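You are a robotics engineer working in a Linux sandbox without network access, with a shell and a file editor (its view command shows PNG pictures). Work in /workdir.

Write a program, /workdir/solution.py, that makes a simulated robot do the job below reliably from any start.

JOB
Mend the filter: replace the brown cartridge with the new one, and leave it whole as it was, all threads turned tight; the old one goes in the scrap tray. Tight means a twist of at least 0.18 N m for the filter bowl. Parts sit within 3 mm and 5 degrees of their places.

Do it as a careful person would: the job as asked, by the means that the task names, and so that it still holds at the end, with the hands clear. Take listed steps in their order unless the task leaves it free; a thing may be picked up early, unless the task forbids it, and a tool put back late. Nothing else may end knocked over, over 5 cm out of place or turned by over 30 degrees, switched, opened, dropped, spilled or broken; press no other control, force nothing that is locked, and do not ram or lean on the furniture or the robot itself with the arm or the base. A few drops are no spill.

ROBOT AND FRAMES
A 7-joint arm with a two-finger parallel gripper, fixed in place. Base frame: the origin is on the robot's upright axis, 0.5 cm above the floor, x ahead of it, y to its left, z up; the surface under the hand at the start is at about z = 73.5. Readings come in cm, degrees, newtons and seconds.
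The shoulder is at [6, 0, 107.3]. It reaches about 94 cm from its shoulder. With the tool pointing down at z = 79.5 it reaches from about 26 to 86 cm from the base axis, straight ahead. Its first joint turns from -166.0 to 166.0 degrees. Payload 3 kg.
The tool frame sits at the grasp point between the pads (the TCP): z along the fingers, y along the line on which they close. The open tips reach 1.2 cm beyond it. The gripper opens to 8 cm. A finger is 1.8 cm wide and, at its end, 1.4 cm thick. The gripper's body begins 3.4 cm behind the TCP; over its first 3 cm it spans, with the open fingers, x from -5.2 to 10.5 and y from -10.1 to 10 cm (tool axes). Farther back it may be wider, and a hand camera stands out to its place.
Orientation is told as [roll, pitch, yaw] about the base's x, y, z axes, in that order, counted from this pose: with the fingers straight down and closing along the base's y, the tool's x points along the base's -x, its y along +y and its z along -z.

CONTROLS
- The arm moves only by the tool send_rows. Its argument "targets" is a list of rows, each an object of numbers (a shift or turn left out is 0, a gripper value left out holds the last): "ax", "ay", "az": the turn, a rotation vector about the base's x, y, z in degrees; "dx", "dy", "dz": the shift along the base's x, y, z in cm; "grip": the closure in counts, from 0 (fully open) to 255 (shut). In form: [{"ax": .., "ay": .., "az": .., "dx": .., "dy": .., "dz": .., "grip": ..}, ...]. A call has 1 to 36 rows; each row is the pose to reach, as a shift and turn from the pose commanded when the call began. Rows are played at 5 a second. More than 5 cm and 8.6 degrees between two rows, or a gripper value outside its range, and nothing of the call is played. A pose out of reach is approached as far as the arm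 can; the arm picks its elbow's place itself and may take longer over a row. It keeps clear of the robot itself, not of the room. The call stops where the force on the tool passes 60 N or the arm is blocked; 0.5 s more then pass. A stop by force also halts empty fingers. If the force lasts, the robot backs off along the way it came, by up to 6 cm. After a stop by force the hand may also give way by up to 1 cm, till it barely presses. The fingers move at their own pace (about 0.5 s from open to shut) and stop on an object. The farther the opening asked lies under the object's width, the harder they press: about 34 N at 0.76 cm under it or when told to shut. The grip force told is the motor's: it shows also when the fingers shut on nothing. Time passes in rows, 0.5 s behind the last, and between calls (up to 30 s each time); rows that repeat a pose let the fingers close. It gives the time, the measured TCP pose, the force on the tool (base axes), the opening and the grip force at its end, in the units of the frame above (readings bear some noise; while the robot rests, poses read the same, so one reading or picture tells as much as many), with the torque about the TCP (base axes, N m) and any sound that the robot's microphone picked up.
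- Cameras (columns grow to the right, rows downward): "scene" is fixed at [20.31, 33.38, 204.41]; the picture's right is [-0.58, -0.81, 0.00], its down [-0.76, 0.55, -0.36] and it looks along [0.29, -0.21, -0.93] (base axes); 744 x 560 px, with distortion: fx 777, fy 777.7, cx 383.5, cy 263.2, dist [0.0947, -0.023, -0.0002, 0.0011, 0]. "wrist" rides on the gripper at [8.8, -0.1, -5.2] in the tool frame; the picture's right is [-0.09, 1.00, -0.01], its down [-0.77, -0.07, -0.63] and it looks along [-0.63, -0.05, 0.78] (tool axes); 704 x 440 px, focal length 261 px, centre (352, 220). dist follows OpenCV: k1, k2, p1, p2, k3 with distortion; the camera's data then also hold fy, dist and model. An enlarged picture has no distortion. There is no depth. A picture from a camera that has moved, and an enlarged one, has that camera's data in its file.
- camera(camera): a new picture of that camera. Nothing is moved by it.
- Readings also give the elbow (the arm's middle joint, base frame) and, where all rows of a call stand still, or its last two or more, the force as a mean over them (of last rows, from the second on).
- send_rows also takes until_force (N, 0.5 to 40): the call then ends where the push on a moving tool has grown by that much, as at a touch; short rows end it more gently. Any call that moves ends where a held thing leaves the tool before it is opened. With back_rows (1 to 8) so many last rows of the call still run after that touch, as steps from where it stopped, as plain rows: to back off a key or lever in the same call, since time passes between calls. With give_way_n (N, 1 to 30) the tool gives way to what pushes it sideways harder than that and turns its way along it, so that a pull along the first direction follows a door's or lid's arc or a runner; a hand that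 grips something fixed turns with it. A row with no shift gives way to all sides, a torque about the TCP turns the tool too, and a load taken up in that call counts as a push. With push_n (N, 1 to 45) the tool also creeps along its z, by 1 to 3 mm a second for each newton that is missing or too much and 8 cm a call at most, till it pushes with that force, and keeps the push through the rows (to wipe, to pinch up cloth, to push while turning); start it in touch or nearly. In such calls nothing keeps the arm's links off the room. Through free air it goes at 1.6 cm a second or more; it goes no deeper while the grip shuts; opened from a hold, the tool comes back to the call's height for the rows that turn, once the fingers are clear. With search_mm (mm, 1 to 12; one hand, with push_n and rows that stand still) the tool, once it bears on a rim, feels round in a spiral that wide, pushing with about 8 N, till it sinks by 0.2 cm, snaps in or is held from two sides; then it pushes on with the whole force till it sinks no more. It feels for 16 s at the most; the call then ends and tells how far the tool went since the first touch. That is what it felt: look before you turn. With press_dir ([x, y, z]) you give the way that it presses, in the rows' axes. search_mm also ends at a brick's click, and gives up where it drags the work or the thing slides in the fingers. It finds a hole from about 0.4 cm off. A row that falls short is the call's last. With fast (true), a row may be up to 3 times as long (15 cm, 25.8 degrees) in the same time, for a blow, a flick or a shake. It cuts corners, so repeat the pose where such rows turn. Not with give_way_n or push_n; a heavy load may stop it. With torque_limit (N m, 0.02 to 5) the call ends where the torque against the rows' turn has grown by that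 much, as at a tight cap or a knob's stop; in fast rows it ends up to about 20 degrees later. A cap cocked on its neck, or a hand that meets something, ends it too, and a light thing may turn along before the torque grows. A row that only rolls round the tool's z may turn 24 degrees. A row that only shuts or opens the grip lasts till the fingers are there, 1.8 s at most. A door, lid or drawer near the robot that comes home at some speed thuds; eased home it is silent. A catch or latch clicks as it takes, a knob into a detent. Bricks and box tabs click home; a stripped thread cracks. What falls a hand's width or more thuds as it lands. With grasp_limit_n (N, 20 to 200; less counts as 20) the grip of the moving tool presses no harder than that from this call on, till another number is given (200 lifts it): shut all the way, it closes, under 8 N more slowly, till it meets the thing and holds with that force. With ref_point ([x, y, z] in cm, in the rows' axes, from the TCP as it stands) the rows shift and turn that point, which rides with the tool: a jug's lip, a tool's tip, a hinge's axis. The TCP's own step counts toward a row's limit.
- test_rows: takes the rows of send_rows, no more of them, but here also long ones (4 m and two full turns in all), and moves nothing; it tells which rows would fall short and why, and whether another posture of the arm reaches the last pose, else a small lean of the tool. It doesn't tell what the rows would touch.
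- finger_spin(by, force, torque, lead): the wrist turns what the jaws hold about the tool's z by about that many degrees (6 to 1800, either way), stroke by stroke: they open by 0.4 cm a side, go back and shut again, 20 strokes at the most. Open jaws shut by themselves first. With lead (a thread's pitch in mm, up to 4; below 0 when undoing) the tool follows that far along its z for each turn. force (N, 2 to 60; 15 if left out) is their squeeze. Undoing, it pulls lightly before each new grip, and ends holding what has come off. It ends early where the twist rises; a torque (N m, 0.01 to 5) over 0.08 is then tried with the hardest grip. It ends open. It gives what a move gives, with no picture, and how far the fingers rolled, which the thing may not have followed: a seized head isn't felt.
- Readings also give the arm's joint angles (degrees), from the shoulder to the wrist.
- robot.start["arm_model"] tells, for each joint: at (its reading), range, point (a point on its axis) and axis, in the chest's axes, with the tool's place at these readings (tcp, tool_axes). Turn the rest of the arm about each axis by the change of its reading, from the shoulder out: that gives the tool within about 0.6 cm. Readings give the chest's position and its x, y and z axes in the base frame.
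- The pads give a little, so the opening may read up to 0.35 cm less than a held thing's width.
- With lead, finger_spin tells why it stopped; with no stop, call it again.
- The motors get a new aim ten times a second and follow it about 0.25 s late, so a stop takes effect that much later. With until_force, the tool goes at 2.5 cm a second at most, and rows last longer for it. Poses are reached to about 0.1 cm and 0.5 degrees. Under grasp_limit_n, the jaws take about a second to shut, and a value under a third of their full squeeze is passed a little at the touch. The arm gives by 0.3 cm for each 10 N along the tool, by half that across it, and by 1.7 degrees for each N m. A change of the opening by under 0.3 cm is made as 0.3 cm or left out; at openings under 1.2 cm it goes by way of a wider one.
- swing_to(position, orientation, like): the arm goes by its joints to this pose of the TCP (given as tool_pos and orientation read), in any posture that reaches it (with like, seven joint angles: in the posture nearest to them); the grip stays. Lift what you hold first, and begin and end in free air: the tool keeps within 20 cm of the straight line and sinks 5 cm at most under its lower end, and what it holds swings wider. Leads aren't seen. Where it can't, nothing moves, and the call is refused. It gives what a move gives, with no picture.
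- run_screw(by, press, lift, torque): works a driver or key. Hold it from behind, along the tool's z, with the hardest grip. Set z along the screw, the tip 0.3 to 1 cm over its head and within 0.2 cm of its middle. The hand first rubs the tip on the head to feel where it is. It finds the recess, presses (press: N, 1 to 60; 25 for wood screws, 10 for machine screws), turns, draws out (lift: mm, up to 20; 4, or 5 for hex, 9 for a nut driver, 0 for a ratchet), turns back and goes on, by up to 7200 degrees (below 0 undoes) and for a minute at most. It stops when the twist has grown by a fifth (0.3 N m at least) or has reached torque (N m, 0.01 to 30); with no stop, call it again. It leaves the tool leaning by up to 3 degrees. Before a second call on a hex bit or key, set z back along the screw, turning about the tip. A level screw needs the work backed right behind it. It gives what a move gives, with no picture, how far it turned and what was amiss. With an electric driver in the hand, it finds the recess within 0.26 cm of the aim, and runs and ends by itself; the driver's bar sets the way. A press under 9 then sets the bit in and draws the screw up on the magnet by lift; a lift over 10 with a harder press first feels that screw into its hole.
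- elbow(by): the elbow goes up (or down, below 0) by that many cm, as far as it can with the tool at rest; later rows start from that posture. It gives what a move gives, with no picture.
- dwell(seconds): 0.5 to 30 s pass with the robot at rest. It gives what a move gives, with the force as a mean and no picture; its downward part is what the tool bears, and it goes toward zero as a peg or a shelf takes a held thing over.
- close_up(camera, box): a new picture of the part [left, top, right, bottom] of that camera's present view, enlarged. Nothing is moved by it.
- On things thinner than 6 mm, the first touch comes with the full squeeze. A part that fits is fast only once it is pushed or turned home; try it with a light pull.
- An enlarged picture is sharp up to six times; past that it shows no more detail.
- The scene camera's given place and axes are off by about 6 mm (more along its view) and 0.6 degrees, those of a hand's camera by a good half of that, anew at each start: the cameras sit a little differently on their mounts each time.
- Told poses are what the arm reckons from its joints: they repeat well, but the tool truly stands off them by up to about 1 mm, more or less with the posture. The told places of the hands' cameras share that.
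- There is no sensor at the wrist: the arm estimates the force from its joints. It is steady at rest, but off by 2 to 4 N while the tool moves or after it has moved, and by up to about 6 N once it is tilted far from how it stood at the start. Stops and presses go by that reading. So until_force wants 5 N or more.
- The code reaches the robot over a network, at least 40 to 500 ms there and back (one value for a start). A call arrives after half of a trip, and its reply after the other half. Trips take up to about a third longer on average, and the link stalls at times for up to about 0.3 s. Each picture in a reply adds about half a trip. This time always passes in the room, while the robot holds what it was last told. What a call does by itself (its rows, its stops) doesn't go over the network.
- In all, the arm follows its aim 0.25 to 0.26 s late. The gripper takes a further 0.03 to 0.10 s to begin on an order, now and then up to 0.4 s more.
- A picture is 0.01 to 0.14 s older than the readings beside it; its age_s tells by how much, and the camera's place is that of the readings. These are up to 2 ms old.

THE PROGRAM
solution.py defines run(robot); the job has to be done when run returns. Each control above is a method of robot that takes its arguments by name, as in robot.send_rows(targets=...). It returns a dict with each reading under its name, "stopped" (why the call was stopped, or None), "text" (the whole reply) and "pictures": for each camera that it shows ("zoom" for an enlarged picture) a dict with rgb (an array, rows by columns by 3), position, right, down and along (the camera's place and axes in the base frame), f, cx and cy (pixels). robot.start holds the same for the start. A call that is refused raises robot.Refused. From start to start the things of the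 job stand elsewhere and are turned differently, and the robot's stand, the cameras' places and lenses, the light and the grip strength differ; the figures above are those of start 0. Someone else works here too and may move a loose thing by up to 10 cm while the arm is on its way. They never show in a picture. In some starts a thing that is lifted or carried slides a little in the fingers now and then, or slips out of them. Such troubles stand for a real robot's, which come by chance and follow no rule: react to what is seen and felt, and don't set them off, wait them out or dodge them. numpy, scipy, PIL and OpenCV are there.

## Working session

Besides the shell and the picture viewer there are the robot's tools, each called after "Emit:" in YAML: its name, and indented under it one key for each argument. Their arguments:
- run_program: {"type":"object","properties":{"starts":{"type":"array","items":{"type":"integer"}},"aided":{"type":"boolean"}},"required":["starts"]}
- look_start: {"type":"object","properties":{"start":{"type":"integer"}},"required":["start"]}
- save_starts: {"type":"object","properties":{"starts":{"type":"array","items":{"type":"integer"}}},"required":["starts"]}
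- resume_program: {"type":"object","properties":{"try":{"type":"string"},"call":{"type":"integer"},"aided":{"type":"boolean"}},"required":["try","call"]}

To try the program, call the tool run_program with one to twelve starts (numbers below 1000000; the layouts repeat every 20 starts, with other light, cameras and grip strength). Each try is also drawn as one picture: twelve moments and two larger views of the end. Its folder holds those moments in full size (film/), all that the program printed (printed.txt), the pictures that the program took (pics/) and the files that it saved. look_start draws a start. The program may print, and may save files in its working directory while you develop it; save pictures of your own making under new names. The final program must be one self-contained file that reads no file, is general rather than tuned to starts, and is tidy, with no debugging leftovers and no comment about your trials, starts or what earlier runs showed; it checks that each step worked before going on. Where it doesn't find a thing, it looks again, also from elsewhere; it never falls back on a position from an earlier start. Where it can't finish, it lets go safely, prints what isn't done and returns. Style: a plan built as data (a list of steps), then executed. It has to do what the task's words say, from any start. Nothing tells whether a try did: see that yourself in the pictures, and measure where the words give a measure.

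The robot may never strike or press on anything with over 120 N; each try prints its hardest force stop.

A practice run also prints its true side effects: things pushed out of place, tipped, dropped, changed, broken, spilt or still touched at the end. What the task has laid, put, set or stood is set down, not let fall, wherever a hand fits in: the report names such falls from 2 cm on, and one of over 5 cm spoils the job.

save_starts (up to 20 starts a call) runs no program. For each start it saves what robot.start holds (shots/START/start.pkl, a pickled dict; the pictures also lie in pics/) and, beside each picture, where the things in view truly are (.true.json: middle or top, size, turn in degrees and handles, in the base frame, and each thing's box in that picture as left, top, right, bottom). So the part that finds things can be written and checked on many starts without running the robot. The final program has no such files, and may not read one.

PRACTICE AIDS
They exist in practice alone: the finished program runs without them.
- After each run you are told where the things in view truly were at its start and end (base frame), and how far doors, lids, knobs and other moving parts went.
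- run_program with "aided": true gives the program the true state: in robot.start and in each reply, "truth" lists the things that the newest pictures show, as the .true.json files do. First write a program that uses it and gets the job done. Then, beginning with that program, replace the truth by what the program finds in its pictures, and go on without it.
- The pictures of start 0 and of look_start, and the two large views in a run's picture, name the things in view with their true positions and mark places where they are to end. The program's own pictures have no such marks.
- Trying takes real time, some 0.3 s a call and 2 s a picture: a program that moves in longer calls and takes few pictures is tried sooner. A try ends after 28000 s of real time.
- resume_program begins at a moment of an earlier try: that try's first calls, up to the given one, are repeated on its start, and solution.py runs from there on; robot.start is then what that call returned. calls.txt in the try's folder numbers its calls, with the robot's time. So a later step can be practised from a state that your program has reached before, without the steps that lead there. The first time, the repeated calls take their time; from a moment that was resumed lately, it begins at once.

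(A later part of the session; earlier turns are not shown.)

```bash
cd /workdir && cat dev/p5.py
```

```text
# ---------------------------------------------------------------- the job

STROKE = (-75., 103.)   # spins between which the bowl is turned in one hold
PITCH = .3
THREAD_HEIGHT = 1.1     # how far above its seat the loose bowl rests
TIGHT = .3              # N m; well over what is asked, as the torque reading is rough
TABLE_GUESS = 73.5
WHOLE_FILTER = BOWL, COVER, OLD, HEAD


class Repair(Handler):
    """The steps of the job.  Each may be run again after a Trouble."""

    def find_filter(self):
        self.bench = Bench(level(self.arm.shoulder) + TABLE_GUESS * UP)
        shape = assembly(WHOLE_FILTER, self.bench.scale)
        places = grid(self.bench.centre, 90, .7)

        def views():
            yield self.eyes.scene()
            yield self.eyes.hand()
            for yaw in (0, -45, -90, 45, 90):
                self.travel(*self.viewpoint(self.arm.shoulder + 58 * heading(yaw), 36))
                yield self.eyes.hand()
                yield self.eyes.scene()

        for view in views():
            score, pose = search(shape, places, UP, [view], .7, rise=.5)
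            note('filter', score, pose)
            if score > .32:
                self.bench.centre = pose.foot
                return
        raise Trouble('the filter is nowhere to be seen')

    def fit_filter(self, views, knob_top=None):
        """Fits the filter's place and scale together with the error of the hand camera's mount."""
        bench, centre, scale = self.bench, self.bench.centre, self.bench.scale

        def model(x):
            bench.centre, bench.scale, self.eyes.mount_error = centre + x[:3], scale + x[3], x[4:]
            if knob_top:
                bench.centre[2] = knob_top - (SEAT_HEIGHT[BOWL] + LENGTH[BOWL]) * bench.scale
            for view in views:
                Eyes.correct(view, x[4:])
            return assembly(WHOLE_FILTER, bench.scale), Pose(bench.centre, UP), views

        shape = assembly(WHOLE_FILTER, scale)
        singly = [search(shape, grid(centre, 4.5, .25), UP, [view], .25, rise=.7) for view in views]
        if min(score for score, _ in singly) < .25:
            raise Trouble('the filter is not where it seemed to be')
        pairs = [snap(shape, pose, view, .1) for (_, pose), view in zip(singly, views)]
        shape, pose, _ = model(refine(model, [1, 1, 1, .05] + [.3] * 6, (.3, .2, .1, .1), pairs))
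        scores = [match(shape, *pose, [view])[0] for view in views]
        note('fit', scores, bench.centre, bench.scale, self.eyes.mount_error)
        if min(scores) < .25:
            raise Trouble('the pictures of the filter do not agree')
        bench.poses.update({part: bench.seat(part) for part in (BOWL, COVER, OLD)})

    def knob_top(self):
        return self.bench.seat(BOWL).foot + self.bench.length(BOWL) * UP

    def survey(self):
        """Measures the filter by sight and by a light touch, and notes what stands around it."""
        self.find_filter()
        arm, bench = self.arm, self.bench
        yaw = arm.outward(bench.centre)
        arm.grip(8)
        views = []
        for side in (6, -6):
            self.travel(*self.viewpoint(bench.centre + side * heading(yaw + 90), 33))
            views.append(self.eyes.hand())
            self.eyes.cast = views[0].cast
        self.fit_filter(views)
        for spin in (0, STROKE[1], STROKE[0]):
            self.travel(self.knob_top() + (9 if spin == 0 else 3.5) * UP, attitude(yaw + spin))
            views.append(self.eyes.hand())
        self.fit_filter(views)

        arm.grip(0)
        self.go(self.knob_top() + (FINGER_TIP + 1.4) * UP)
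        touched = arm.rise(-2.8, step=.2, until_force=6)
        knob_top = arm.pos[2] - FINGER_TIP
        self.go(arm.aim[0] + 2 * UP)
        if not touched:
            raise Trouble('the top of the filter was not felt')
        self.fit_filter(views, knob_top)

        bench.leaflet = find_leaflet(views[:3], bench.table)
        self.find_tray(views[:2])
        spare = bench.see_anywhere(NEW, views[:2], bench.centre, 34, tilts=(0,))
        bench.poses[NEW] = spare if spare and not bench.on_filter(spare) else self.locate(NEW)

    def find_tray(self, views=()):
        def more_views():
            yield from views
            yaw = self.arm.outward(self.bench.centre)
            for side in (20, 0, 35, -20):
                self.travel(*self.viewpoint(self.bench.centre + side * heading(yaw + 90)))
                yield self.eyes.hand()

        for view in more_views():
            tray = find_tray(view, self.bench.table)
            if tray is not None:
                self.bench.tray = tray
                return
        raise Trouble('the scrap tray is nowhere to be seen')

    # The thread

    def take_knob(self, spin):
        """Grips the bowl where it sits on the filter; returns how far it stands above its seat."""
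        arm, bench = self.arm, self.bench
        rot = attitude(arm.outward(bench.centre) + spin)
        pos, width = self.grip_point(BOWL, bench.poses[BOWL])
        pos = level(bench.centre) + pos[2] * UP
        if arm.opening < width + 2:
            arm.grip(width + 2.5)
        if gap(arm.pos, pos) > .5 or arm.pos[2] > pos[2] + 1:
            self.travel(pos + HOVER * UP, rot)
        else:
            arm.move(pos + .15 * UP, attitude(bearing(-arm.aim[1][:, 0])))
            spins = np.linspace(arm.split(*arm.aim)[0], spin, 9)[1:]
            self.check(arm.send([(arm.aim[0], attitude(arm.outward(bench.centre) + s)) for s in spins]))
        pose = bench.see_on_filter(BOWL, self.eyes.hand())
        if not pose:
            self.forget(BOWL)
            raise Trouble('the bowl is not seen on the filter')
        bench.poses[BOWL] = pose
        self.go(level(bench.centre) + self.grip_point(BOWL, pose)[0][2] * UP, step=1., until_force=10)
        arm.grip(0)
        if abs(arm.opening - width) > .45:
            raise Trouble('the fingers missed the knob of the bowl')
        return pose.foot[2] - bench.seat(BOWL).foot[2]

    def screw(self, angle, angle_step=8.2, **options):
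        """Turns the gripped bowl along its thread; positive angles undo it."""
        pos, rot = self.arm.aim
        angles = np.linspace(0, angle, int(np.ceil(abs(angle) / angle_step)) + 1)[1:]
        return self.arm.follow([(pos + PITCH * a / 360 * UP, turn(a * UP) @ rot) for a in angles],
                               grasp_limit_n=HARD_SQUEEZE, **options)

    def unscrew(self):
        """Undoes the bowl till a light pull lifts it."""
        for _ in range(16):
            height = self.take_knob(STROKE[0])
            self.check(self.screw(STROKE[1] - STROKE[0]))
            if height > .6 * self.bench.scale:
                pose = self.bench.poses[BOWL]
                if not self.arm.rise(.7, step=.2, until_force=8):
                    lifted = Pose(level(self.bench.centre) + (pose.foot[2] + .7 + PITCH / 2) * UP, UP)
                    return self.hold(BOWL, lifted, self.grip_point(BOWL, pose)[1])
        raise Trouble('the bowl does not come off its thread')

    def tightening_stroke(self):
        """Turns the bowl on by one hold, slowly near its seat; returns the twist that it bore at the end."""
        arm = self.arm
        height = self.take_knob(STROKE[1])
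        stopped = self.screw(STROKE[0] - STROKE[1], 8.2 if height > .5 else 3., torque_limit=.45)
        if stopped and 'torque' not in stopped:
            self.check(stopped)
        for _ in range(12 if stopped else 0):
            self.screw(-1.5)
            if arm.twist > 2 * TIGHT:
                break
        loaded = arm.twist
        arm.grip(arm.opening + 2.5)
        note('twist', loaded, arm.twist)
        return loaded - arm.twist if stopped else 0.

    def tighten(self):
        """Turns the bowl till it is down on its seat and resists; if it jams above that, it is started anew."""
        bench, jams = self.bench, 0
        self.install(BOWL)
        for _ in range(30):
            if self.tightening_stroke() > TIGHT:
                self.go(self.arm.aim[0] + HOVER * UP)
                pose = bench.see_on_filter(BOWL, self.eyes.hand())
                if pose and self.is_seated(BOWL, pose):
                    bench.poses[BOWL] = pose
                    return
                jams += 1
                if jams % 3 == 0:
                    self.unscrew()
                    self.fit_load()
        raise Trouble('the bowl does not come tight on its seat')

    # Taking apart

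    def is_aside(self, part):
        pose = self.locate(part)
        return gap(self.bench.surface(part, pose), self.bench.centre).min() > 5

    def lift_off(self, part):
        """Lifts the held part straight up till it is clear of this part of the filter."""
        clear = self.bench.seat(part).foot[2] + self.bench.length(part) + 1
        rise = clear - self.load_pose().foot[2] if self.bench.on_filter(self.load_pose()) else 0
        self.check(self.arm.rise(max(rise, 1.5), step=1., until_force=20, grasp_limit_n=SQUEEZE))

    def remove_bowl(self):
        if self.is_aside(BOWL):
            return
        if self.is_seated(BOWL, self.locate(BOWL), THREAD_HEIGHT):
            self.unscrew()
        else:
            self.pick_up(BOWL)
        self.lift_off(COVER)
        self.park()

    def remove_cover(self):
        if self.is_aside(COVER):
            return
        self.pick_up(COVER)
        if self.bench.on_filter(self.load_pose()) and not any(map(self.peel_cover, (13, -17, 21))):
            self.let_go()
            raise Trouble('the cover does not part from the brown cartridge')
        self.park()

    def peel_cover(self, angle):
        """Tips the cover off over one edge; pulled straight up it would take the cartridge along.

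        Tells whether the cartridge is seen to have stayed; if not, the cover is put back.
        """
        arm, bench = self.arm, self.bench
        pos, rot = arm.aim
        edge = level(pos + np.sign(angle) * bench.radius(OLD) * rot[:, 1])
        edge[2] = bench.seat(OLD).foot[2] + bench.length(OLD) - .4
        swings = [turn(a * rot[:, 0]) for a in np.linspace(0, angle, 6)[1:]]
        self.check(arm.send([(edge + swing @ (pos - edge), swing @ rot) for swing in swings]))
        self.go(arm.aim[0] + 1.2 * UP, step=.6)
        self.go(pos + 2.6 * UP, rot)
        self.go(pos + 2.6 * UP - 3 * level(rot[:, 0]), until_force=10)
        stayed = bench.see_on_filter(OLD, self.eyes.hand())
        if not stayed:
            self.go(pos + 2.6 * UP)
            self.lower(2.9)
        return bool(stayed)

    def scrap_old(self):
        bench = self.bench
        if not self.is_in_tray(self.locate(OLD)):
            self.pick_up(OLD)
            self.lift_off(HEAD)
            self.look_at_load()
            self.travel(*self.handiest(self.held, [bench.tray.mean(0) + (TRAY_HEIGHT + MARGIN) * UP])[1:])
            self.find_tray([self.eyes.hand()])
            self.set_down(*self.handiest(self.held, [bench.tray.mean(0) + .4 * UP]))
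        if not self.is_in_tray(self.locate(OLD)):
            raise Trouble('the brown cartridge is not in the tray')

    def is_in_tray(self, pose):
        points = self.bench.surface(OLD, pose)
        return self.bench.beyond_tray_rim(points).max() < .5 and points[:, 2].min() < self.bench.table + 1.2

    # Putting together

    def is_seated(self, part, pose, proud=0.):
        off = pose.foot - self.bench.seat(part).foot
        return gap(off, 0) < .3 and off[2] < proud + .35 and tilt_of(pose) < 4

    def install(self, part):
        if not self.is_seated(part, self.locate(part), THREAD_HEIGHT * (part == BOWL)):
            self.pick_up(part)
            self.fit_load()

    def fit_load(self):
        """Lowers the held part onto the filter by touch and sees that it sits right."""
        arm, bench, part = self.arm, self.bench, self.held.part
        seat, proud = bench.seat(part), THREAD_HEIGHT * (part == BOWL)
        below = {NEW: HEAD, COVER: NEW, BOWL: COVER}[part]
        entry = bench.seat(below).foot + (bench.length(below) + 1) * UP
        self.lift_off(below)
        self.look_at_load()
        spin = arm.split(*self.handiest(self.held, [seat.foot])[1:])[0]
        self.travel(*self.carrying(self.held, entry, spin))
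        for attempt, shift in enumerate((0, 0, .2, -.2)):
            self.look_at_load(trust_picture=attempt > 0)
            pos, rot = self.carrying(self.held, entry + shift * level(arm.rot[:, 0]), spin)
            self.go(pos, rot)
            self.lower(entry[2] - seat.foot[2] + .6)
            if self.load_pose().foot[2] < seat.foot[2] + proud + .5:
                break
            self.go(pos)
        else:
            raise Trouble(f'the {part} does not go onto its seat')
        if part == BOWL:
            self.screw(max(-60., STROKE[0] - 20 - spin), torque_limit=.45)
        else:
            self.lower(.5, force=12)
        self.let_go()
        self.go(arm.aim[0] + 2.5 * UP)
        pose = bench.see_on_filter(part, self.eyes.hand())
        if pose:
            bench.poses[part] = pose
        if not pose or not self.is_seated(part, pose, proud):
            raise Trouble(f'the {part} does not sit right')

    def withdraw(self):
        self.go(self.arm.aim[0] + 4 * UP)
        self.travel(*self.viewpoint(self.bench.centre))

    def make_safe(self):
        """Sets down what is held, opens the hand and draws it back."""
        for _ in range(3):
            if self.held:
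                self.arm.rise(1.5, until_force=15)
                attempt(self.park)
        if self.held:
            self.lower(self.arm.pos[2] - self.bench.table)
            self.let_go()
        self.arm.grip(self.arm.opening + 1.5)
        self.arm.rise(HOVER, until_force=15)


Step = namedtuple('Step', 'aim action arguments', defaults=((),))
ATTEMPTS = 6

PLAN = [
    Step('find and measure the filter, the tray and the new cartridge', Repair.survey),
    Step('unscrew the bowl and stand it aside', Repair.remove_bowl),
    Step('take the cover off and stand it aside', Repair.remove_cover),
    Step('put the brown cartridge in the scrap tray', Repair.scrap_old),
    Step('put the new cartridge in', Repair.install, (NEW,)),
    Step('put the cover back on', Repair.install, (COVER,)),
    Step('put the bowl back on', Repair.install, (BOWL,)),
    Step('screw the bowl tight', Repair.tighten),
    Step('move the hand clear', Repair.withdraw),
]


def attempt(action, *arguments):
    """Runs an action; returns the Trouble that it met, or None."""
    try:
        action(*arguments)
    except Trouble as trouble:
        return trouble
    return None


def run(robot):
    repair = Repair(robot)
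    for number, step in enumerate(PLAN):
        for _ in range(ATTEMPTS):
            trouble = attempt(step.action, repair, *step.arguments)
            if not trouble:
                break
            print(f'Trying to {step.aim}: {trouble}.')
            attempt(repair.make_safe)
        else:
            print('Not done: ' + '; '.join(left.aim for left in PLAN[number:]) + '.')
            return
    print('The filter is mended.')
```

```bash
cd /workdir && ls . dev && cat dev/build.sh dev/lg.sh && cat dev/p1.py
```

```text
.:
__pycache__
dev
pics
runs
shots
solution.py
start0

dev:
a1.py
a2.py
build.sh
cams.pkl
col.py
data.py
dbg.py
drop.py
e1.py
e2.py
e3.py
e4.py
e5.py
e6.py
e7.py
ed.py
lg.sh
lib0.py
p1.py
p2.py
p3.py
p4.py
p5.py
proxy.py
sheet.py
show.py
summ.py
t1.py
t10.py
t11.py
t12.py
t13.py
t2.py
t3.py
t4.py
t5.py
t6.py
t7.py
t8.py
t9.py
vt.py
vt2.py
vt3.py
#!/bin/bash
# build.sh dev [extra files] | final
cd /workdir/dev
if [ "$1" = final ]; then cat p1.py p2.py p3.py p4.py p5.py | grep -v '^ *note(' > ../solution.py
else shift; cat p1.py p2.py p3.py p4.py p5.py dbg.py "$@" proxy.py > ../solution.py; fi
python3 -m py_compile ../solution.py && wc -l ../solution.py
#!/bin/bash
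# lg.sh RUN from to
awk -v a=$2 -v b=$3 '{if ($1 ~ /^[0-9]+$/) n=$1; if (n>=a && n<=b) print}' /workdir/runs/$1/log.txt | sed -E 's/_run_module_as_main\/|_run_code\///g; s/ j7:[-0-9.]+//; s/; the com[^]]*//; s/the force on the tool changed by as much as was asked/touch/; s/cartridge cover/C/; s/brown cartridge/O/; s/new cartridge/N/; s/filter bowl/B/; s/camera camer=//' | cut -c1-240
"""Replace the cartridge of the mister filter.

Lengths are in cm, angles in degrees, and places are in the base frame.  The parts are
modelled as stacks of cylinders, whose outlines are matched with the edges in the pictures.
The job itself is the list PLAN at the end of the file.
"""
from collections import namedtuple
from functools import lru_cache
from operator import itemgetter

import cv2
import numpy as np
from scipy.spatial.transform import Rotation

UP = np.array([0., 0., 1.])
FINGERS_DOWN = np.diag([-1., 1., -1.])
first = itemgetter(0)

# ---------------------------------------------------------------- shapes

Band = namedtuple('Band', 'radius low high colour weight solid', defaults=(1., True))
Pose = namedtuple('Pose', 'foot axis')
Leaflet = namedtuple('Leaflet', 'foot normal side half_width')

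BOWL, COVER, OLD, NEW = 'filter bowl', 'cartridge cover', 'brown cartridge', 'new cartridge'
HEAD = 'filter head'

# Proportions only: their common scale is measured on the filter.
SHAPES = {
    BOWL: (Band(1.56, 9.3, 10.74, 'blue', 1.5), Band(2.66, .05, 1.2, 'blue', .6, solid=False),
           Band(2.57, 1.2, 8.9, 'any', .15, solid=False)),
    COVER: (Band(2.09, 0., 1.02, 'green'), Band(.62, 1.1, 2.3, 'green', .4)),
    OLD: (Band(1.8, 0., 7., 'brown'), Band(.72, 0., 7., 'dark', .4, solid=False)),
    NEW: (Band(1.8, 0., 7., 'white'), Band(.72, 0., 7., 'dark', solid=False)),
    HEAD: (Band(3.15, .3, 3.55, 'blue', .7), Band(2.22, 3.75, 4.85, 'blue', .2)),
}
LENGTH = {BOWL: 10.8, COVER: 2.3, OLD: 7., NEW: 7., HEAD: 5.4}
SEAT_HEIGHT = {BOWL: 3.77, COVER: 10., OLD: 3.7, NEW: 3.7, HEAD: 0.}
RESTING_TILTS = {BOWL: (0, 90), COVER: (0, 90, 138, 180), OLD: (0, 90), NEW: (0, 90)}
LEAFLET_WIDTH, LEAFLET_HEIGHT, TRAY_HEIGHT = 47., 30., 3.5


def sized(shape, scale, lift=0.):
    return tuple(b._replace(radius=b.radius * scale, low=(b.low + lift) * scale,
                            high=(b.high + lift) * scale) for b in shape)


def assembly(parts, scale):
    return sum((sized(SHAPES[part], scale, SEAT_HEIGHT[part]) for part in parts), ())


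def unit(v):
    return v / np.maximum(np.linalg.norm(v, axis=-1, keepdims=True), 1e-9)


def level(v):
    return np.asarray(v) * [1., 1., 0.]


def gap(a, b):
    """Distance as seen from above."""
    return np.linalg.norm(level(np.subtract(a, b)), axis=-1)


def heading(angle):
    a = np.radians(angle)
    return np.stack([np.cos(a), np.sin(a), 0 * a], -1)


def bearing(v):
    return np.degrees(np.arctan2(v[1], v[0]))


def angle_between(a, b):
    return np.degrees(np.arccos(np.clip(np.dot(a, b), -1, 1)))


def turn(vector):
    return Rotation.from_rotvec(vector, degrees=True).as_matrix()


def turn_between(start, end):
    return Rotation.from_matrix(end @ start.T).as_rotvec(degrees=True)


def aligning(a, b):
    """The shortest turn that takes one direction to another."""
    return turn(unit(np.cross(a, b)) * angle_between(a, b))


def grid(centre, reach, step):
    """Level points that cover a disc."""
    ticks = np.arange(-(reach // step), reach // step + 1) * step
    points = np.stack(np.meshgrid(ticks, ticks, [0.]), -1).reshape(-1, 3)
    return centre + points[gap(points, 0) <= reach]


# ---------------------------------------------------------------- pictures

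def ramp(x, low, high):
    return np.clip((x - low) / (high - low), 0, 1)


def sample(image, pixels):
    """Bilinear samples at an (n, m, 2) array of pixels; zero outside the image."""
    pixels = pixels.astype(np.float32)
    return np.concatenate([cv2.remap(image, pixels[k:k + 30000], None, cv2.INTER_LINEAR)
                           for k in range(0, len(pixels), 30000)])


class View:
    """A picture with its camera, its colours and its edges."""

    def __init__(self, picture, cast=None):
        self.rgb = np.asarray(picture['rgb'])
        self.eye = np.array(picture['position'], float)
        self.axes = np.array([picture['right'], picture['down'], picture['along']], float)
        self.focal = np.array([picture['f'], picture.get('fy', picture['f'])])
        self.centre = np.array([picture['cx'], picture['cy']]) - .5
        self.dist = np.array(picture.get('dist', np.zeros(5)), float)
        self.free = np.zeros(self.rgb.shape[:2], np.float32)
        self.free[3:-3, 3:-3] = 1
        log = np.log(cv2.GaussianBlur(self.rgb.astype(np.float32), (0, 0), 1.) + 4)
        self.light = log.mean(2)
        tint = log - self.light[..., None]
        self.cast = np.median(tint[::4, ::4], axis=(0, 1)) if cast is None else cast
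        self.tint = tint - self.cast
        root = np.exp(log / 2)
        self.gx, self.gy = cv2.Sobel(root, -1, 1, 0) / 8, cv2.Sobel(root, -1, 0, 1) / 8
        xx, yy, xy = (self.gx ** 2).sum(2), (self.gy ** 2).sum(2), (self.gx * self.gy).sum(2)
        self.grain = 6 * np.median(xx + yy) + .002
        self.edges = np.dstack([xx - yy, 2 * xy]) / (xx + yy + self.grain)[..., None]
        self.cache = {}

    def project(self, points):
        local = (points - self.eye) @ self.axes.T
        xy = local[..., :2] / np.maximum(local[..., 2:], .1)
        if self.dist.any():
            r2 = np.minimum((xy ** 2).sum(-1, keepdims=True), .8)
            xy = xy * (1 + self.dist[0] * r2 + self.dist[1] * r2 ** 2)
        return xy * self.focal + self.centre

    def rays(self, pixels):
        xy = ((pixels - self.centre) / self.focal).reshape(-1, 1, 2)
        xy = cv2.undistortPoints(xy, np.eye(3), self.dist)[:, 0]
        return unit(np.c_[xy, np.ones(len(xy))] @ self.axes)

    def colour(self, name):
        """How much each pixel has this colour, from 0 to 1."""
        red, blue = self.tint[..., 0] - self.tint[..., 1], self.tint[..., 2] - self.tint[..., 1]
        if name == 'blue':
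            return ramp(blue - red, .12, .3) * ramp(blue, 0., .12)
        if name == 'green':
            return ramp(-red, .1, .25) * ramp(-blue, .03, .14)
        if name == 'brown':
            return ramp(red, .05, .15) * ramp(-red, -.75, -.6) * ramp(-blue, .06, .18)
        if name == 'red':
            return ramp(red, .4, .6) * ramp(red + blue, .2, .4)
        if name == 'white':
            return ramp(-np.hypot(red, blue), -.45, -.28)
        if name == 'dark':
            around = cv2.morphologyEx(self.light, cv2.MORPH_CLOSE, np.ones((61, 61), np.uint8))
            return ramp(around - self.light, .25, .55)
        return np.ones_like(red)

    def beside(self, name):
        """Where an edge may belong to something of this colour."""
        if name not in self.cache:
            self.cache[name] = self.free * cv2.dilate(cv2.blur(self.colour(name), (3, 3)),
                                                      np.ones((5, 5), np.uint8))
        return self.cache[name]

    def edges_of(self, name, blur):
        if (name, blur) not in self.cache:
            edges = self.edges * self.beside(name)[..., None]
            self.cache[name, blur] = cv2.GaussianBlur(edges, (0, 0), blur) if blur else edges
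        return self.cache[name, blur]


@lru_cache(maxsize=64)
def template(shape, count):
    """Rows of band, radius, height, angle and flank (-1, 1, or 0 on a rim) along the outline."""
    rows = []
    for k, b in enumerate(shape):
        angles = (np.arange(count) + .5) * 2 * np.pi / count
        steps = int(np.clip(round(count * (b.high - b.low) / (6 * b.radius), 3), 1, count))
        rows += [(k, b.radius, z, a, 0) for z in (b.low, b.high) for a in angles]
        rows += [(k, b.radius, b.low + (b.high - b.low) * (i + .5) / steps, 0, flank)
                 for i in range(steps) for flank in (-1, 1)]
    return np.array(rows).T


def outline(shape, feet, axes, view, count, occlude=True):
    """Pixels, unit normals, weights and bands of the outline, for many poses at once."""
    band, radius, z, angle, flank = template(shape, count)
    feet = np.atleast_2d(feet)
    axes = np.broadcast_to(axes, feet.shape)
    rise = ((view.eye - feet) * axes).sum(1, keepdims=True)
    across = view.eye - feet - rise * axes
    away = np.linalg.norm(across, axis=1, keepdims=True) + 1e-9
    frames = np.stack([across / away, np.cross(axes, across / away), axes], 1)
    angle = angle + flank * np.arccos(np.minimum(radius / away, 1))
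    x, y = radius * np.cos(angle), radius * np.sin(angle)
    points = feet[:, None] + np.stack([x, y, z + 0 * x], -1) @ frames
    pixels = view.project(points)
    if not occlude:
        return pixels
    tangents = unit(np.stack([-y * (flank == 0), x * (flank == 0), flank + 0 * x], -1)) @ frames
    normals = unit(view.project(points + .01 * tangents) - pixels)[..., ::-1] * [1, -1]
    foreshortening = 1 - (tangents * unit(points - view.eye)).sum(-1) ** 2
    edge_on = np.where(flank == 0, ramp(abs(rise - z) / away, -.1, .3), 1)
    weights = np.array([b.weight for b in shape])[band.astype(int)] * foreshortening * edge_on
    a, half = (away - x) ** 2 + y ** 2, x * away - radius ** 2
    for b in shape:
        if b.solid:
            root = np.sqrt(np.maximum(half ** 2 - a * (radius ** 2 - (b.radius - .02) ** 2), 0))
            ends = (b.low + .02 - z) / (rise - z + 1e-9), (b.high - .02 - z) / (rise - z + 1e-9)
            enter = np.maximum((-half - root) / a, np.maximum(np.minimum(*ends), 0))
            weights *= enter >= np.minimum((-half + root) / a, np.maximum(*ends))
    return pixels, normals, weights, band


def match(shape, feet, axes, views, slack=0., count=24):
    """The share of the outline that lies along edges of the right colour, for each pose."""
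    feet = np.atleast_2d(feet)
    axes = np.broadcast_to(axes, feet.shape)
    found, seen, whole = np.zeros((3, len(feet)))
    for view in views:
        blur = round(slack * view.focal[0] / np.linalg.norm(feet.mean(0) - view.eye))
        for k in range(0, len(feet), 2000):
            batch = slice(k, k + 2000)
            pixels, normals, weights, band = outline(shape, feet[batch], axes[batch], view, count)
            nx, ny = normals[..., 0], normals[..., 1]
            wanted = np.stack([nx * nx - ny * ny, 2 * nx * ny], -1) * weights[..., None]
            for i, b in enumerate(shape):
                edges = sample(view.edges_of(b.colour, blur), pixels[:, band == i])
                found[batch] += (edges * wanted[:, band == i]).sum((1, 2))
            seen[batch] += (sample(view.free, pixels) * weights).sum(1)
            whole[batch] += weights.sum(1)
    return found / np.maximum(seen, .7 * whole / len(views))


def snap(shape, pose, view, reach):
    """Pairs outline points with the nearest strong edge within `reach` cm of them."""
    pixels, normals, weights, band = outline(shape, *pose, view, 36)
    pixels, normals, weights = pixels[0], normals[0], weights[0]
    span = max(2., reach * view.focal[0] / np.linalg.norm(pose.foot - view.eye))
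    steps = np.linspace(-span, span, 2 * int(3 * span) + 1)
    probes = pixels[:, None] + steps[:, None] * normals[:, None]
    gx, gy = sample(view.gx, probes), sample(view.gy, probes)
    nx, ny = normals[:, 0, None, None], normals[:, 1, None, None]
    strength = np.sqrt(np.maximum(((gx * nx + gy * ny) ** 2 - (gx * ny - gy * nx) ** 2).sum(2), 0))
    for i, b in enumerate(shape):
        strength[band == i] *= sample(view.beside(b.colour), probes[band == i]) > .4
    peaks = np.zeros_like(strength)
    inner = strength[:, 1:-1]
    peaks[:, 1:-1] = inner * (inner >= strength[:, :-2]) * (inner >= strength[:, 2:])
    trust = peaks ** 2 / (peaks ** 2 + view.grain)
    best = (trust * peaks ** .25 * np.exp(-(steps / span) ** 2)).argmax(1)
    rows = np.arange(len(best))
    return probes[rows, best], normals * np.sqrt(weights * trust[rows, best])[:, None]


def refine(model, spread, reaches=(.4, .2, .1), first_pairs=None):
    """Fits the numbers x of model(x) -> (shape, pose, views); `spread` is how far each may stray."""
    spread = np.array(spread, float)
    x = np.zeros(len(spread))

    def misses(y):
        shape, pose, views = model(y * spread)
        return np.concatenate([((outline(shape, *pose, view, 36, False)[0] - edge) * normal).sum(1)
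                               for view, (edge, normal) in zip(views, pairs)])

    for k, reach in enumerate(reaches):
        shape, pose, views = model(x * spread)
        given = first_pairs and k == 0
        pairs = first_pairs if given else [snap(shape, pose, view, reach) for view in views]
        off = misses(x)
        slopes = np.array([misses(x + .01 * e) - off for e in np.eye(len(x))]).T / .01
        step = 0 * x
        for width in np.geomspace(50 if given else 15 * reach, 5 * reach, 8):
            weighted = slopes.T / (width ** 2 + (off + slopes @ step) ** 2)
            step = -np.linalg.solve(weighted @ slopes + np.eye(len(x)), weighted @ off + x)
        x = x + step
    return x * spread


def filling(band, pose, view):
    """How much of the inside of a band's outline has the band's colour."""
    rim = outline((band,), *pose, view, 12, False)[0]
    inside = rim.mean(0) + (rim - rim.mean(0)) * np.array([.3, .6, .8])[:, None, None]
    return sample(view.beside(band.colour), inside).sum() / (sample(view.free, inside).sum() + 1)


def settle(shape, pose, views, spread, tilt=0.):
    """The pose near `pose` that fits the pictures best, and its score."""
    middle = max(b.high for b in shape) / 2

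    def moved(x):
        axis = turn(x[3:]) @ pose.axis if tilt else pose.axis
        return Pose(pose.foot + x[:3] + middle * (pose.axis - axis), axis)

    best = moved(refine(lambda x: (shape, moved(x), views), list(spread) + [tilt] * 3 * (tilt > 0)))
    filled = max(filling(shape[0], best, view) for view in views)
    return match(shape, *best, views)[0] * ramp(filled, -.2, .7), best


def search(shape, feet, axes, views, step, rise=.05, tilt=0., tries=4):
    """The best of many poses, which lie about `step` apart, and its score."""
    axes = np.broadcast_to(axes, feet.shape)
    middles = feet + axes * (shape[0].low + shape[0].high) / 2
    hint = sum(sample(cv2.dilate(view.beside(shape[0].colour), np.ones((15, 15), np.uint8)),
                      view.project(middles[:, None]))[:, 0] for view in views) > .5
    if len(feet) > 1000:
        feet, axes, middles = feet[hint], axes[hint], middles[hint]
    if not len(feet):
        return 0., None
    scores = match(shape, feet, axes, views, step / 2, 12)
    results = []
    while len(results) < tries and scores.max() > -1:
        k = scores.argmax()
        results.append(settle(shape, Pose(feet[k], axes[k]), views, (step, step, rise), tilt))
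        scores[(np.linalg.norm(middles - middles[k], axis=1) < 3 * step) & (axes @ axes[k] > .9)] = -1
    return max(results, key=first)


def find_tray(view, table):
    """The corners of the red tray's rim, or None."""
    red = (view.colour('red') * view.free > .5).astype(np.uint8)
    red = cv2.morphologyEx(red, cv2.MORPH_OPEN, np.ones((5, 5), np.uint8))
    trays = []
    for contour in cv2.findContours(red, cv2.RETR_EXTERNAL, cv2.CHAIN_APPROX_SIMPLE)[0]:
        rays = view.rays(contour[:, 0].astype(float))
        if rays[:, 2].max() > -.15:
            continue
        rim = view.eye + rays * (table + 2.8 - view.eye[2]) / rays[:, 2:]
        box = cv2.minAreaRect(rim[:, :2].astype(np.float32))
        if 9 < min(box[1]) < 19 and 13 < max(box[1]) < 24:
            inside = cv2.drawContours(0 * red, [contour], 0, 1, -1) > 0
            redness = np.median(view.tint[inside][:, 0] - view.tint[inside][:, 1])
            trays.append((redness, np.c_[cv2.boxPoints(box), [table] * 4]))
    return max(trays, key=first)[1] if trays else None


def stereo_points(left, right):
    """The places of the printed marks that both views show."""
    sift = cv2.SIFT_create(contrastThreshold=.02)
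    (keys_a, marks_a), (keys_b, marks_b) = (
        sift.detectAndCompute(cv2.cvtColor(v.rgb, cv2.COLOR_RGB2GRAY), v.free.astype(np.uint8))
        for v in (left, right))
    matches = cv2.BFMatcher().knnMatch(marks_a, marks_b, k=2) if min(len(keys_a), len(keys_b)) > 2 else []
    pairs = [m for m, n in matches if m.distance < .8 * n.distance]
    if not pairs:
        return np.zeros((0, 3))
    a = left.rays(np.array([keys_a[m.queryIdx].pt for m in pairs]))
    b = right.rays(np.array([keys_b[m.trainIdx].pt for m in pairs]))
    across, base = np.cross(a, b), right.eye - left.eye
    depth = (np.cross(base, b) * across).sum(1) / ((across ** 2).sum(1) + 1e-12)
    return (left.eye + a * depth[:, None])[(abs(unit(across) @ base) < .2) & (depth > 10) & (depth < 80)]


def find_leaflet(views, table):
    """The leaflet's sloping face, or None."""
    points = np.concatenate([stereo_points(a, b) for a, b in zip(views, views[1:])])
    points = points[points[:, 2] > table + 2]
    if len(points) < 15:
        return None
    trios = points[np.random.default_rng(0).integers(len(points), size=(400, 3))]
    normals = unit(np.cross(trios[:, 1] - trios[:, 0], trios[:, 2] - trios[:, 0]))
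    on_plane = abs(((points - trios[:, :1]) * normals[:, None]).sum(2)) < .4
    counts = on_plane.sum(1) * (gap(normals, 0) > .7)
    if counts.max() < 15:
        return None
    face = points[on_plane[counts.argmax()]]
    normal = np.linalg.svd(face - face.mean(0))[2][2]
    normal *= np.sign(normal @ (views[0].eye - face[0]))
    side = unit(np.cross(UP, normal))
    slope = np.cross(normal, side)
    foot = face.mean(0) - slope * (face[:, 2].mean() - table) / slope[2]

    # The sheet ends at the outermost lines that run up its slope.
    low, high = np.percentile((face - foot) @ side, [5, 95])
    offsets = np.arange(high - LEAFLET_WIDTH, low + LEAFLET_WIDTH, .1)
    lines = foot + offsets[:, None, None] * side + np.arange(1, 10, .5)[:, None] * slope
    strength = 0
    for view in views:
        pixels = view.project(lines)
        tx, ty = unit(pixels[:, -1] - pixels[:, 0]).T
        edges = sample(view.edges_of('any', 0), pixels).mean(1)
        strength = np.maximum(strength, edges[:, 0] * (ty * ty - tx * tx) - edges[:, 1] * 2 * tx * ty)
    borders = offsets[strength > .65]
    if not len(borders) or np.ptp(borders) < .75 * LEAFLET_WIDTH:
        borders = offsets
    return Leaflet(foot + side * (borders[0] + borders[-1]) / 2, normal, side, np.ptp(borders) / 2 + 1)
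```

```bash
cd /workdir && grep -n -i "trying\|righting\|DROP" runs/020_start4/log.txt | cut -c1-220 | head -30; cat runs/020_start4/printed.txt | head; tail -3 runs/020_start4/log.txt | cut -c1-200
```

```text
198:# righting filter bowl 60.35 P([54.66, 23.9, 76.9] t89.5 b106) 0 (-90, 90) err [0.11,-0.03,0.25] tt90
214:# righting filter bowl 60.35 P([54.65, 23.91, 76.9] t89.3 b106) 0 (-90, 90) err [0.11,-0.02,0.27] tt90
230:# righting filter bowl 23.77 P([48.69, 44.77, 77.05] t91.5 b-73) -73.49 range(-90, 181, 15) err [-2.53,9.52,0.2] tt90
247:# righting filter bowl 20.39 P([48.76, 44.63, 76.9] t90.3 b-74) -75.25 range(-90, 181, 15) err [-2.53,9.35,0.18] tt90
264:# righting filter bowl 22.43 P([58.95, 14.61, 77.26] t90.5 b106) -87.5 range(-90, 181, 15) err [4.4,-9.33,0.51] tt90
281:# righting filter bowl 22.25 P([58.94, 14.63, 77.16] t89.3 b106) -86.25 range(-90, 181, 15) err [4.37,-9.31,0.54] tt90
SCENE ('filter bowl', 'park', 0.9, 35)
Trying to unscrew the bowl and stand it aside: the filter bowl slipped out of the fingers.
Trying to put the bowl back on: the filter bowl is not where it was.
Trying to put the bowl back on: the filter bowl is not where it was.
Trying to put the bowl back on: the filter bowl is not where it was.
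Trying to put the bowl back on: the filter bowl is not where it was.
Trying to put the bowl back on: the filter bowl is not where it was.
Trying to put the bowl back on: the filter bowl is not where it was.
Not done: put the bowl back on; screw the bowl tight; move the hand clear.
# near filter bowl 0.09 P([60.5, 14.47, 77.14] t89.0 b118) err [4.82,-9.92,0.55] tt90
227 _run_code/make_safe/grip  grasp=30 n=1 t341.7 [56.38,23.08,81.76] [-0.1,-3.1,-73.4] F[-0.6,1.2,0.9] Tz0.1 w8.01 g0.0 j7:104.7 | 
228 _run_code/make_safe/rise  until=15 n=2 t343.9 [56.4,23.08,85.75] [-0.1,-3.1,-73.4] F[-0.4,1.2,0.9] Tz0.02 w8.01 g0.1 j7:103.8 | 
```

```bash
cd /workdir && sed -n '190,250p' runs/020_start4/log.txt | sed -E 's/_run_module_as_main\/|_run_code\///g; s/ j7:[-0-9.]+//' | cut -c1-230
```

```text
154 fit_load/lower/rise  until=12 n=2 t227.8 [62.9,30.74,87.5] [0.0,-0.1,28.3] F[-3.7,-1.6,10.8] Tz-0.04 w1.29 g30.0 | N[62.9,30.8,81.7] t0 y161 C[62.9,30.9,86.0] t0 y-58
155 fit_load/let_go/grip  grasp=30 n=2 t229.7 [62.89,30.73,87.5] [0.0,0.0,28.3] F[-0.4,0.2,1.4] Tz-0.07 w2.1 g0.1 | N[62.8,30.8,81.7] t0 y161 C[62.9,30.8,86.0] t0 y-58
156 fit_load/let_go/rise  n=1 t230.5 [62.81,30.78,87.24] [0.0,-0.1,28.3] F[-1.0,0.7,0.6] Tz-0.03 w2.1 g0.0 | 
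157 fit_load/let_go/grip  grasp=30 n=3 t231.7 [62.81,30.79,87.24] [0.0,0.0,28.3] F[-1.2,0.9,0.5] Tz-0.03 w4.79 g0.1 | 
158 install/fit_load/let_go  n=1 t232.4 [62.79,30.76,88.72] [0.0,-0.1,28.3] F[-1.0,0.1,0.6] Tz-0.07 w4.79 g0.0 | 
159 install/fit_load  n=2 t233.4 [62.86,30.71,91.18] [0.0,0.0,28.3] F[0.3,0.7,1.3] Tz0.03 w4.79 g0.0 | 
160 install/fit_load/hand camera camer=wrist | 
# on filter cartridge cover 0.74 P([63.0, 30.81, 84.78] t0.0 b0) err [0.1,0.01,0.03] tt0
# righting filter bowl 60.35 P([54.66, 23.9, 76.9] t89.5 b106) 0 (-90, 90) err [0.11,-0.03,0.25] tt90
161 pick_up/grasp/grip  grasp=30 n=1 t234.7 [62.87,30.71,91.18] [0.0,-0.1,28.3] F[0.1,0.6,1.5] Tz0.02 w6.78 g0.0 | 
162 pick_up/grasp/travel  n=15 t238.3 [52.18,32.39,81.45] [-0.1,0.2,106.4] F[-0.3,0.7,0.8] Tz-0.06 w6.78 g0.1 | 
163 pick_up/grasp/hand camera camer=wrist | 
# near filter bowl 0.42 P([54.76, 24.09, 76.62] t89.2 b107) err [0.12,0.13,0.01] tt90
164 install/pick_up/grasp  n=1 t239.5 [52.12,32.59,81.22] [-0.1,0.2,107.4] F[-0.6,1.5,0.7] Tz-0.05 w6.78 g0.2 | 
165 install/pick_up/grasp  until=8 n=4 t241.7 [52.06,32.57,77.25] [-0.1,0.2,107.4] F[-1.9,0.6,0.8] Tz0.03 w6.78 g0.1 | 
166 pick_up/grasp/hand camera camer=wrist | 
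# near filter bowl 0.06 P([54.72, 24.12, 76.48] t88.4 b107) err [0.05,0.15,-0.06] tt90
167 make_safe/grip  grasp=30 n=1 t243.1 [52.07,32.56,77.26] [-0.1,0.2,107.4] F[-1.8,0.5,0.8] Tz0.04 w7.98 g0.0 | 
168 make_safe/rise  until=15 n=2 t245.4 [52.14,32.52,81.21] [-0.1,0.2,107.4] F[-0.8,0.8,1.0] Tz0.07 w7.98 g0.0 | 
169 install/locate/travel  n=14 t248.8 [37.85,24.36,103.96] [-0.3,0.1,37.3] F[-1.0,0.4,1.2] Tz-0.07 w7.98 g0.1 | 
170 install/locate/hand camera camer=wrist | 
171 install/locate/travel  n=5 t250.5 [41.17,17.97,104.01] [0.1,0.1,27.0] F[-2.0,1.1,0.9] Tz-0.07 w7.98 g0.0 | 
172 install/locate/hand camera camer=wrist | 
# anywhere filter bowl [0.02,0.22,0.63] P([54.71, 23.92, 76.81] t89.3 b106) err [0.17,-0.01,0.18] tt90
# righting filter bowl 60.35 P([54.65, 23.91, 76.9] t89.3 b106) 0 (-90, 90) err [0.11,-0.02,0.27] tt90
173 pick_up/grasp/grip  grasp=30 n=1 t253.5 [41.17,18.0,104.01] [0.1,0.0,27.1] F[-1.7,1.1,1.0] Tz-0.07 w6.83 g0.1 | 
174 pick_up/grasp/travel  n=15 t257.1 [52.17,32.46,81.51] [0.0,0.2,106.2] F[0.1,0.2,1.8] Tz0.02 w6.83 g0.0 | 
175 pick_up/grasp/hand camera camer=wrist | 
# near filter bowl 0.43 P([54.48, 23.92, 76.81] t90.2 b105) err [0.0,0.0,0.1] tt90
176 install/pick_up/grasp  n=1 t258.2 [52.04,32.48,81.27] [0.0,0.2,105.6] F[-0.8,0.5,0.6] Tz0.11 w6.83 g0.0 | 
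177 install/pick_up/grasp  until=8 n=4 t260.3 [52.11,32.43,77.27] [0.0,0.2,105.6] F[-1.3,1.5,1.9] Tz-0.01 w6.83 g0.0 | 
178 pick_up/grasp/hand camera camer=wrist | 
# near filter bowl 0.07 P([54.32, 23.94, 76.73] t89.7 b105) err [-0.13,0.03,0.06] tt90
179 make_safe/grip  grasp=30 n=1 t261.5 [52.1,32.44,77.28] [0.0,0.2,105.6] F[-1.0,1.1,1.8] Tz-0.02 w8.01 g0.1 | 
180 make_safe/rise  until=15 n=2 t263.7 [52.04,32.43,81.27] [0.0,0.2,105.6] F[-1.0,1.1,1.3] Tz-0.05 w8.01 g0.1 | 
181 install/locate/travel  n=14 t267.1 [37.74,24.21,104.04] [0.0,0.0,37.6] F[-0.2,0.5,0.1] Tz-0.2 w8.01 g0.1 | 
182 install/locate/hand camera camer=wrist | 
183 install/locate/travel  n=5 t268.8 [41.01,17.88,104.04] [-0.3,0.0,27.2] F[-1.6,-0.1,1.3] Tz-0.06 w8.01 g0.0 | 
184 install/locate/hand camera camer=wrist | 
# anywhere filter bowl [0.02,0.24,0.39] P([48.74, 44.85, 76.96] t91.5 b-73) err [-2.49,9.59,0.1] tt90
# righting filter bowl 23.77 P([48.69, 44.77, 77.05] t91.5 b-73) -73.49 range(-90, 181, 15) err [-2.53,9.52,0.2] tt90
185 pick_up/grasp/grip  grasp=30 n=1 t272.0 [41.0,17.9,104.05] [-0.4,0.0,27.2] F[-1.7,-0.3,1.3] Tz-0.06 w8.01 g0.2 | 
186 pick_up/grasp/travel  n=17 t276.0 [51.2,36.34,81.33] [-0.2,-17.9,106.7] F[-0.5,0.6,1.8] Tz0.16 w8.01 g0.0 | 
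187 pick_up/grasp/hand camera camer=wrist | 
# near filter bowl 0.14 P([45.67, 45.15, 76.93] t90.6 b-61) err [-4.4,10.37,0.17] tt90
188 make_safe/grip  grasp=30 n=1 t277.0 [51.2,36.29,81.31] [-0.2,-17.9,106.6] F[-0.3,1.8,1.3] Tz0.19 w8.01 g0.1 | 
189 make_safe/rise  until=15 n=2 t279.2 [51.13,36.28,85.3] [-0.2,-17.9,106.6] F[0.1,0.8,0.1] Tz-0.02 w8.01 g0.0 | 
190 install/locate/travel  n=14 t282.6 [36.8,32.04,104.05] [-0.2,-0.1,46.1] F[0.5,1.0,2.0] Tz0.13 w8.01 g0.0 | 
191 install/locate/hand camera camer=wrist | 
192 install/locate/travel  n=6 t284.6 [39.83,25.23,104.01] [0.0,-0.1,37.0] F[-1.3,0.3,0.1] Tz-0.04 w8.01 g0.1 | 
193 install/locate/hand camera camer=wrist | 
# anywhere filter bowl [0.07,0.21,0.36] P([48.57, 44.71, 76.97] t90.2 b-73) err [-2.63,9.46,0.24] tt90
194 install/locate/travel  n=5 t288.1 [47.01,26.45,103.99] [0.0,0.0,33.3] F[-1.0,0.9,1.3] Tz0.08 w8.01 g0.0 | 
195 install/locate/hand camera camer=wrist | 
196 install/locate/travel  n=6 t290.0 [50.67,19.87,104.02] [0.0,0.0,24.3] F[-0.9,1.6,0.7] Tz-0.03 w8.01 g0.1 | 
197 install/locate/hand camera camer=wrist | 
# anywhere filter bowl [0.03,0.22,0.45] P([48.84, 44.85, 76.6] t90.3 b-74) err [-2.45,9.57,-0.12] tt90
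# righting filter bowl 20.39 P([48.76, 44.63, 76.9] t90.3 b-74) -75.25 range(-90, 181, 15) err [-2.53,9.35,0.18] tt90
198 pick_up/grasp/grip  grasp=30 n=1 t293.0 [50.66,19.89,104.02] [0.0,0.0,24.4] F[-0.6,1.5,0.6] Tz-0.04 w8.01 g0.1 | 
199 pick_up/grasp/travel  n=17 t297.0 [51.2,36.14,81.31] [-0.1,-15.0,105.9] F[-0.1,0.9,0.8] Tz0.03 w8.01 g0.1 | 
200 pick_up/grasp/hand camera camer=wrist | 
```

```bash
cd /workdir && cat runs/020_start6/printed.txt; grep -n "make_safe" runs/020_start6/log.txt | cut -c1-60 | head -20; cat dev/ed.py dev/drop.py
```

```text
SCENE ('cartridge cover', 'park', 0.6, 50)
Trying to take the cover off and stand it aside: the cartridge cover slipped out of the fingers.
Trying to put the cover back on: the cartridge cover does not sit right.
Trying to put the cover back on: the cartridge cover is not where it was.
The filter is mended.
128:102 _run_code/make_safe/grip  grasp=30 n=1 t179.7 [70.84
129:103 _run_code/make_safe/rise  until=15 n=2 t182.0 [70.79
211:169 _run_code/make_safe/grip  grasp=30 n=1 t283.2 [75.29
212:170 _run_code/make_safe/rise  until=15 n=2 t285.5 [75.26
222:177 _run_code/make_safe/grip  grasp=30 n=1 t294.3 [75.36
223:178 _run_code/make_safe/rise  until=15 n=2 t296.8 [75.37
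def sub(f,a,b,n=1):
    s=open(f).read(); assert s.count(a)==n,(f,a,s.count(a)); open(f,'w').write(s.replace(a,b))
def span(f,a,b,new):
    s=open(f).read(); i=s.index(a); j=s.index(b,i) if b else len(s); open(f,'w').write(s[:i]+new+s[j:])

# forced drops: (part, step name in the stack, share of the way, tilt before letting go)
SCENES=[(OLD,'scrap_old',.5,35),(BOWL,'fit_load',.1,35),(COVER,'park',.6,50),(BOWL,'park',.9,35),(COVER,'fit_load',.8,30),(BOWL,'park',.9,35)]
PICK=None
def _harness():
    import traceback
    plain=Arm.follow; st={}
    init=Handler.__init__
    def new_init(self,robot):
        init(self,robot); st['h']=self; st['rng']=np.random.default_rng(int(abs(sum(robot.start['tool_pos'])*1000)))
        st['scene']=SCENES[st['rng'].integers(len(SCENES))]; print('SCENE',st['scene'])
    Handler.__init__=new_init
    def follow(self,poses,**o):
        h=st['h']; names=[f.name for f in traceback.extract_stack()]; part,where,share,tilt=st['scene']
        if 'done' not in st and h.held and h.held.part==part and where in names and names[-2]=='travel':
            st['done']=1; k=max(1,int(len(poses)*share)); plain(self,poses[:k])
            p,r=self.aim
            if tilt:
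                opts=[turn(tilt*heading(a))@r for a in st['rng'].uniform(0,360,30)]
                r2=max(opts,key=lambda q:min(2,*h.room(p,q,h.tool_points(self.opening,h.held)))-self.overreach(p,q))
                plain(self,self.between(self.aim,(p,r2),1))
            d=poses[min(k,len(poses)-1)][0]-p
            self.robot.send_rows(targets=[{'grip':0,'dx':float(d[0]),'dy':float(d[1])}]); self.aim=(p+level(d),self.aim[1])
            plain(self,self.between(self.aim,(self.aim[0]+4*UP,r),2)); self.grip(0)
            return 'the held thing left the tool'
        return plain(self,poses,**o)
    Arm.follow=follow
_harness()
```

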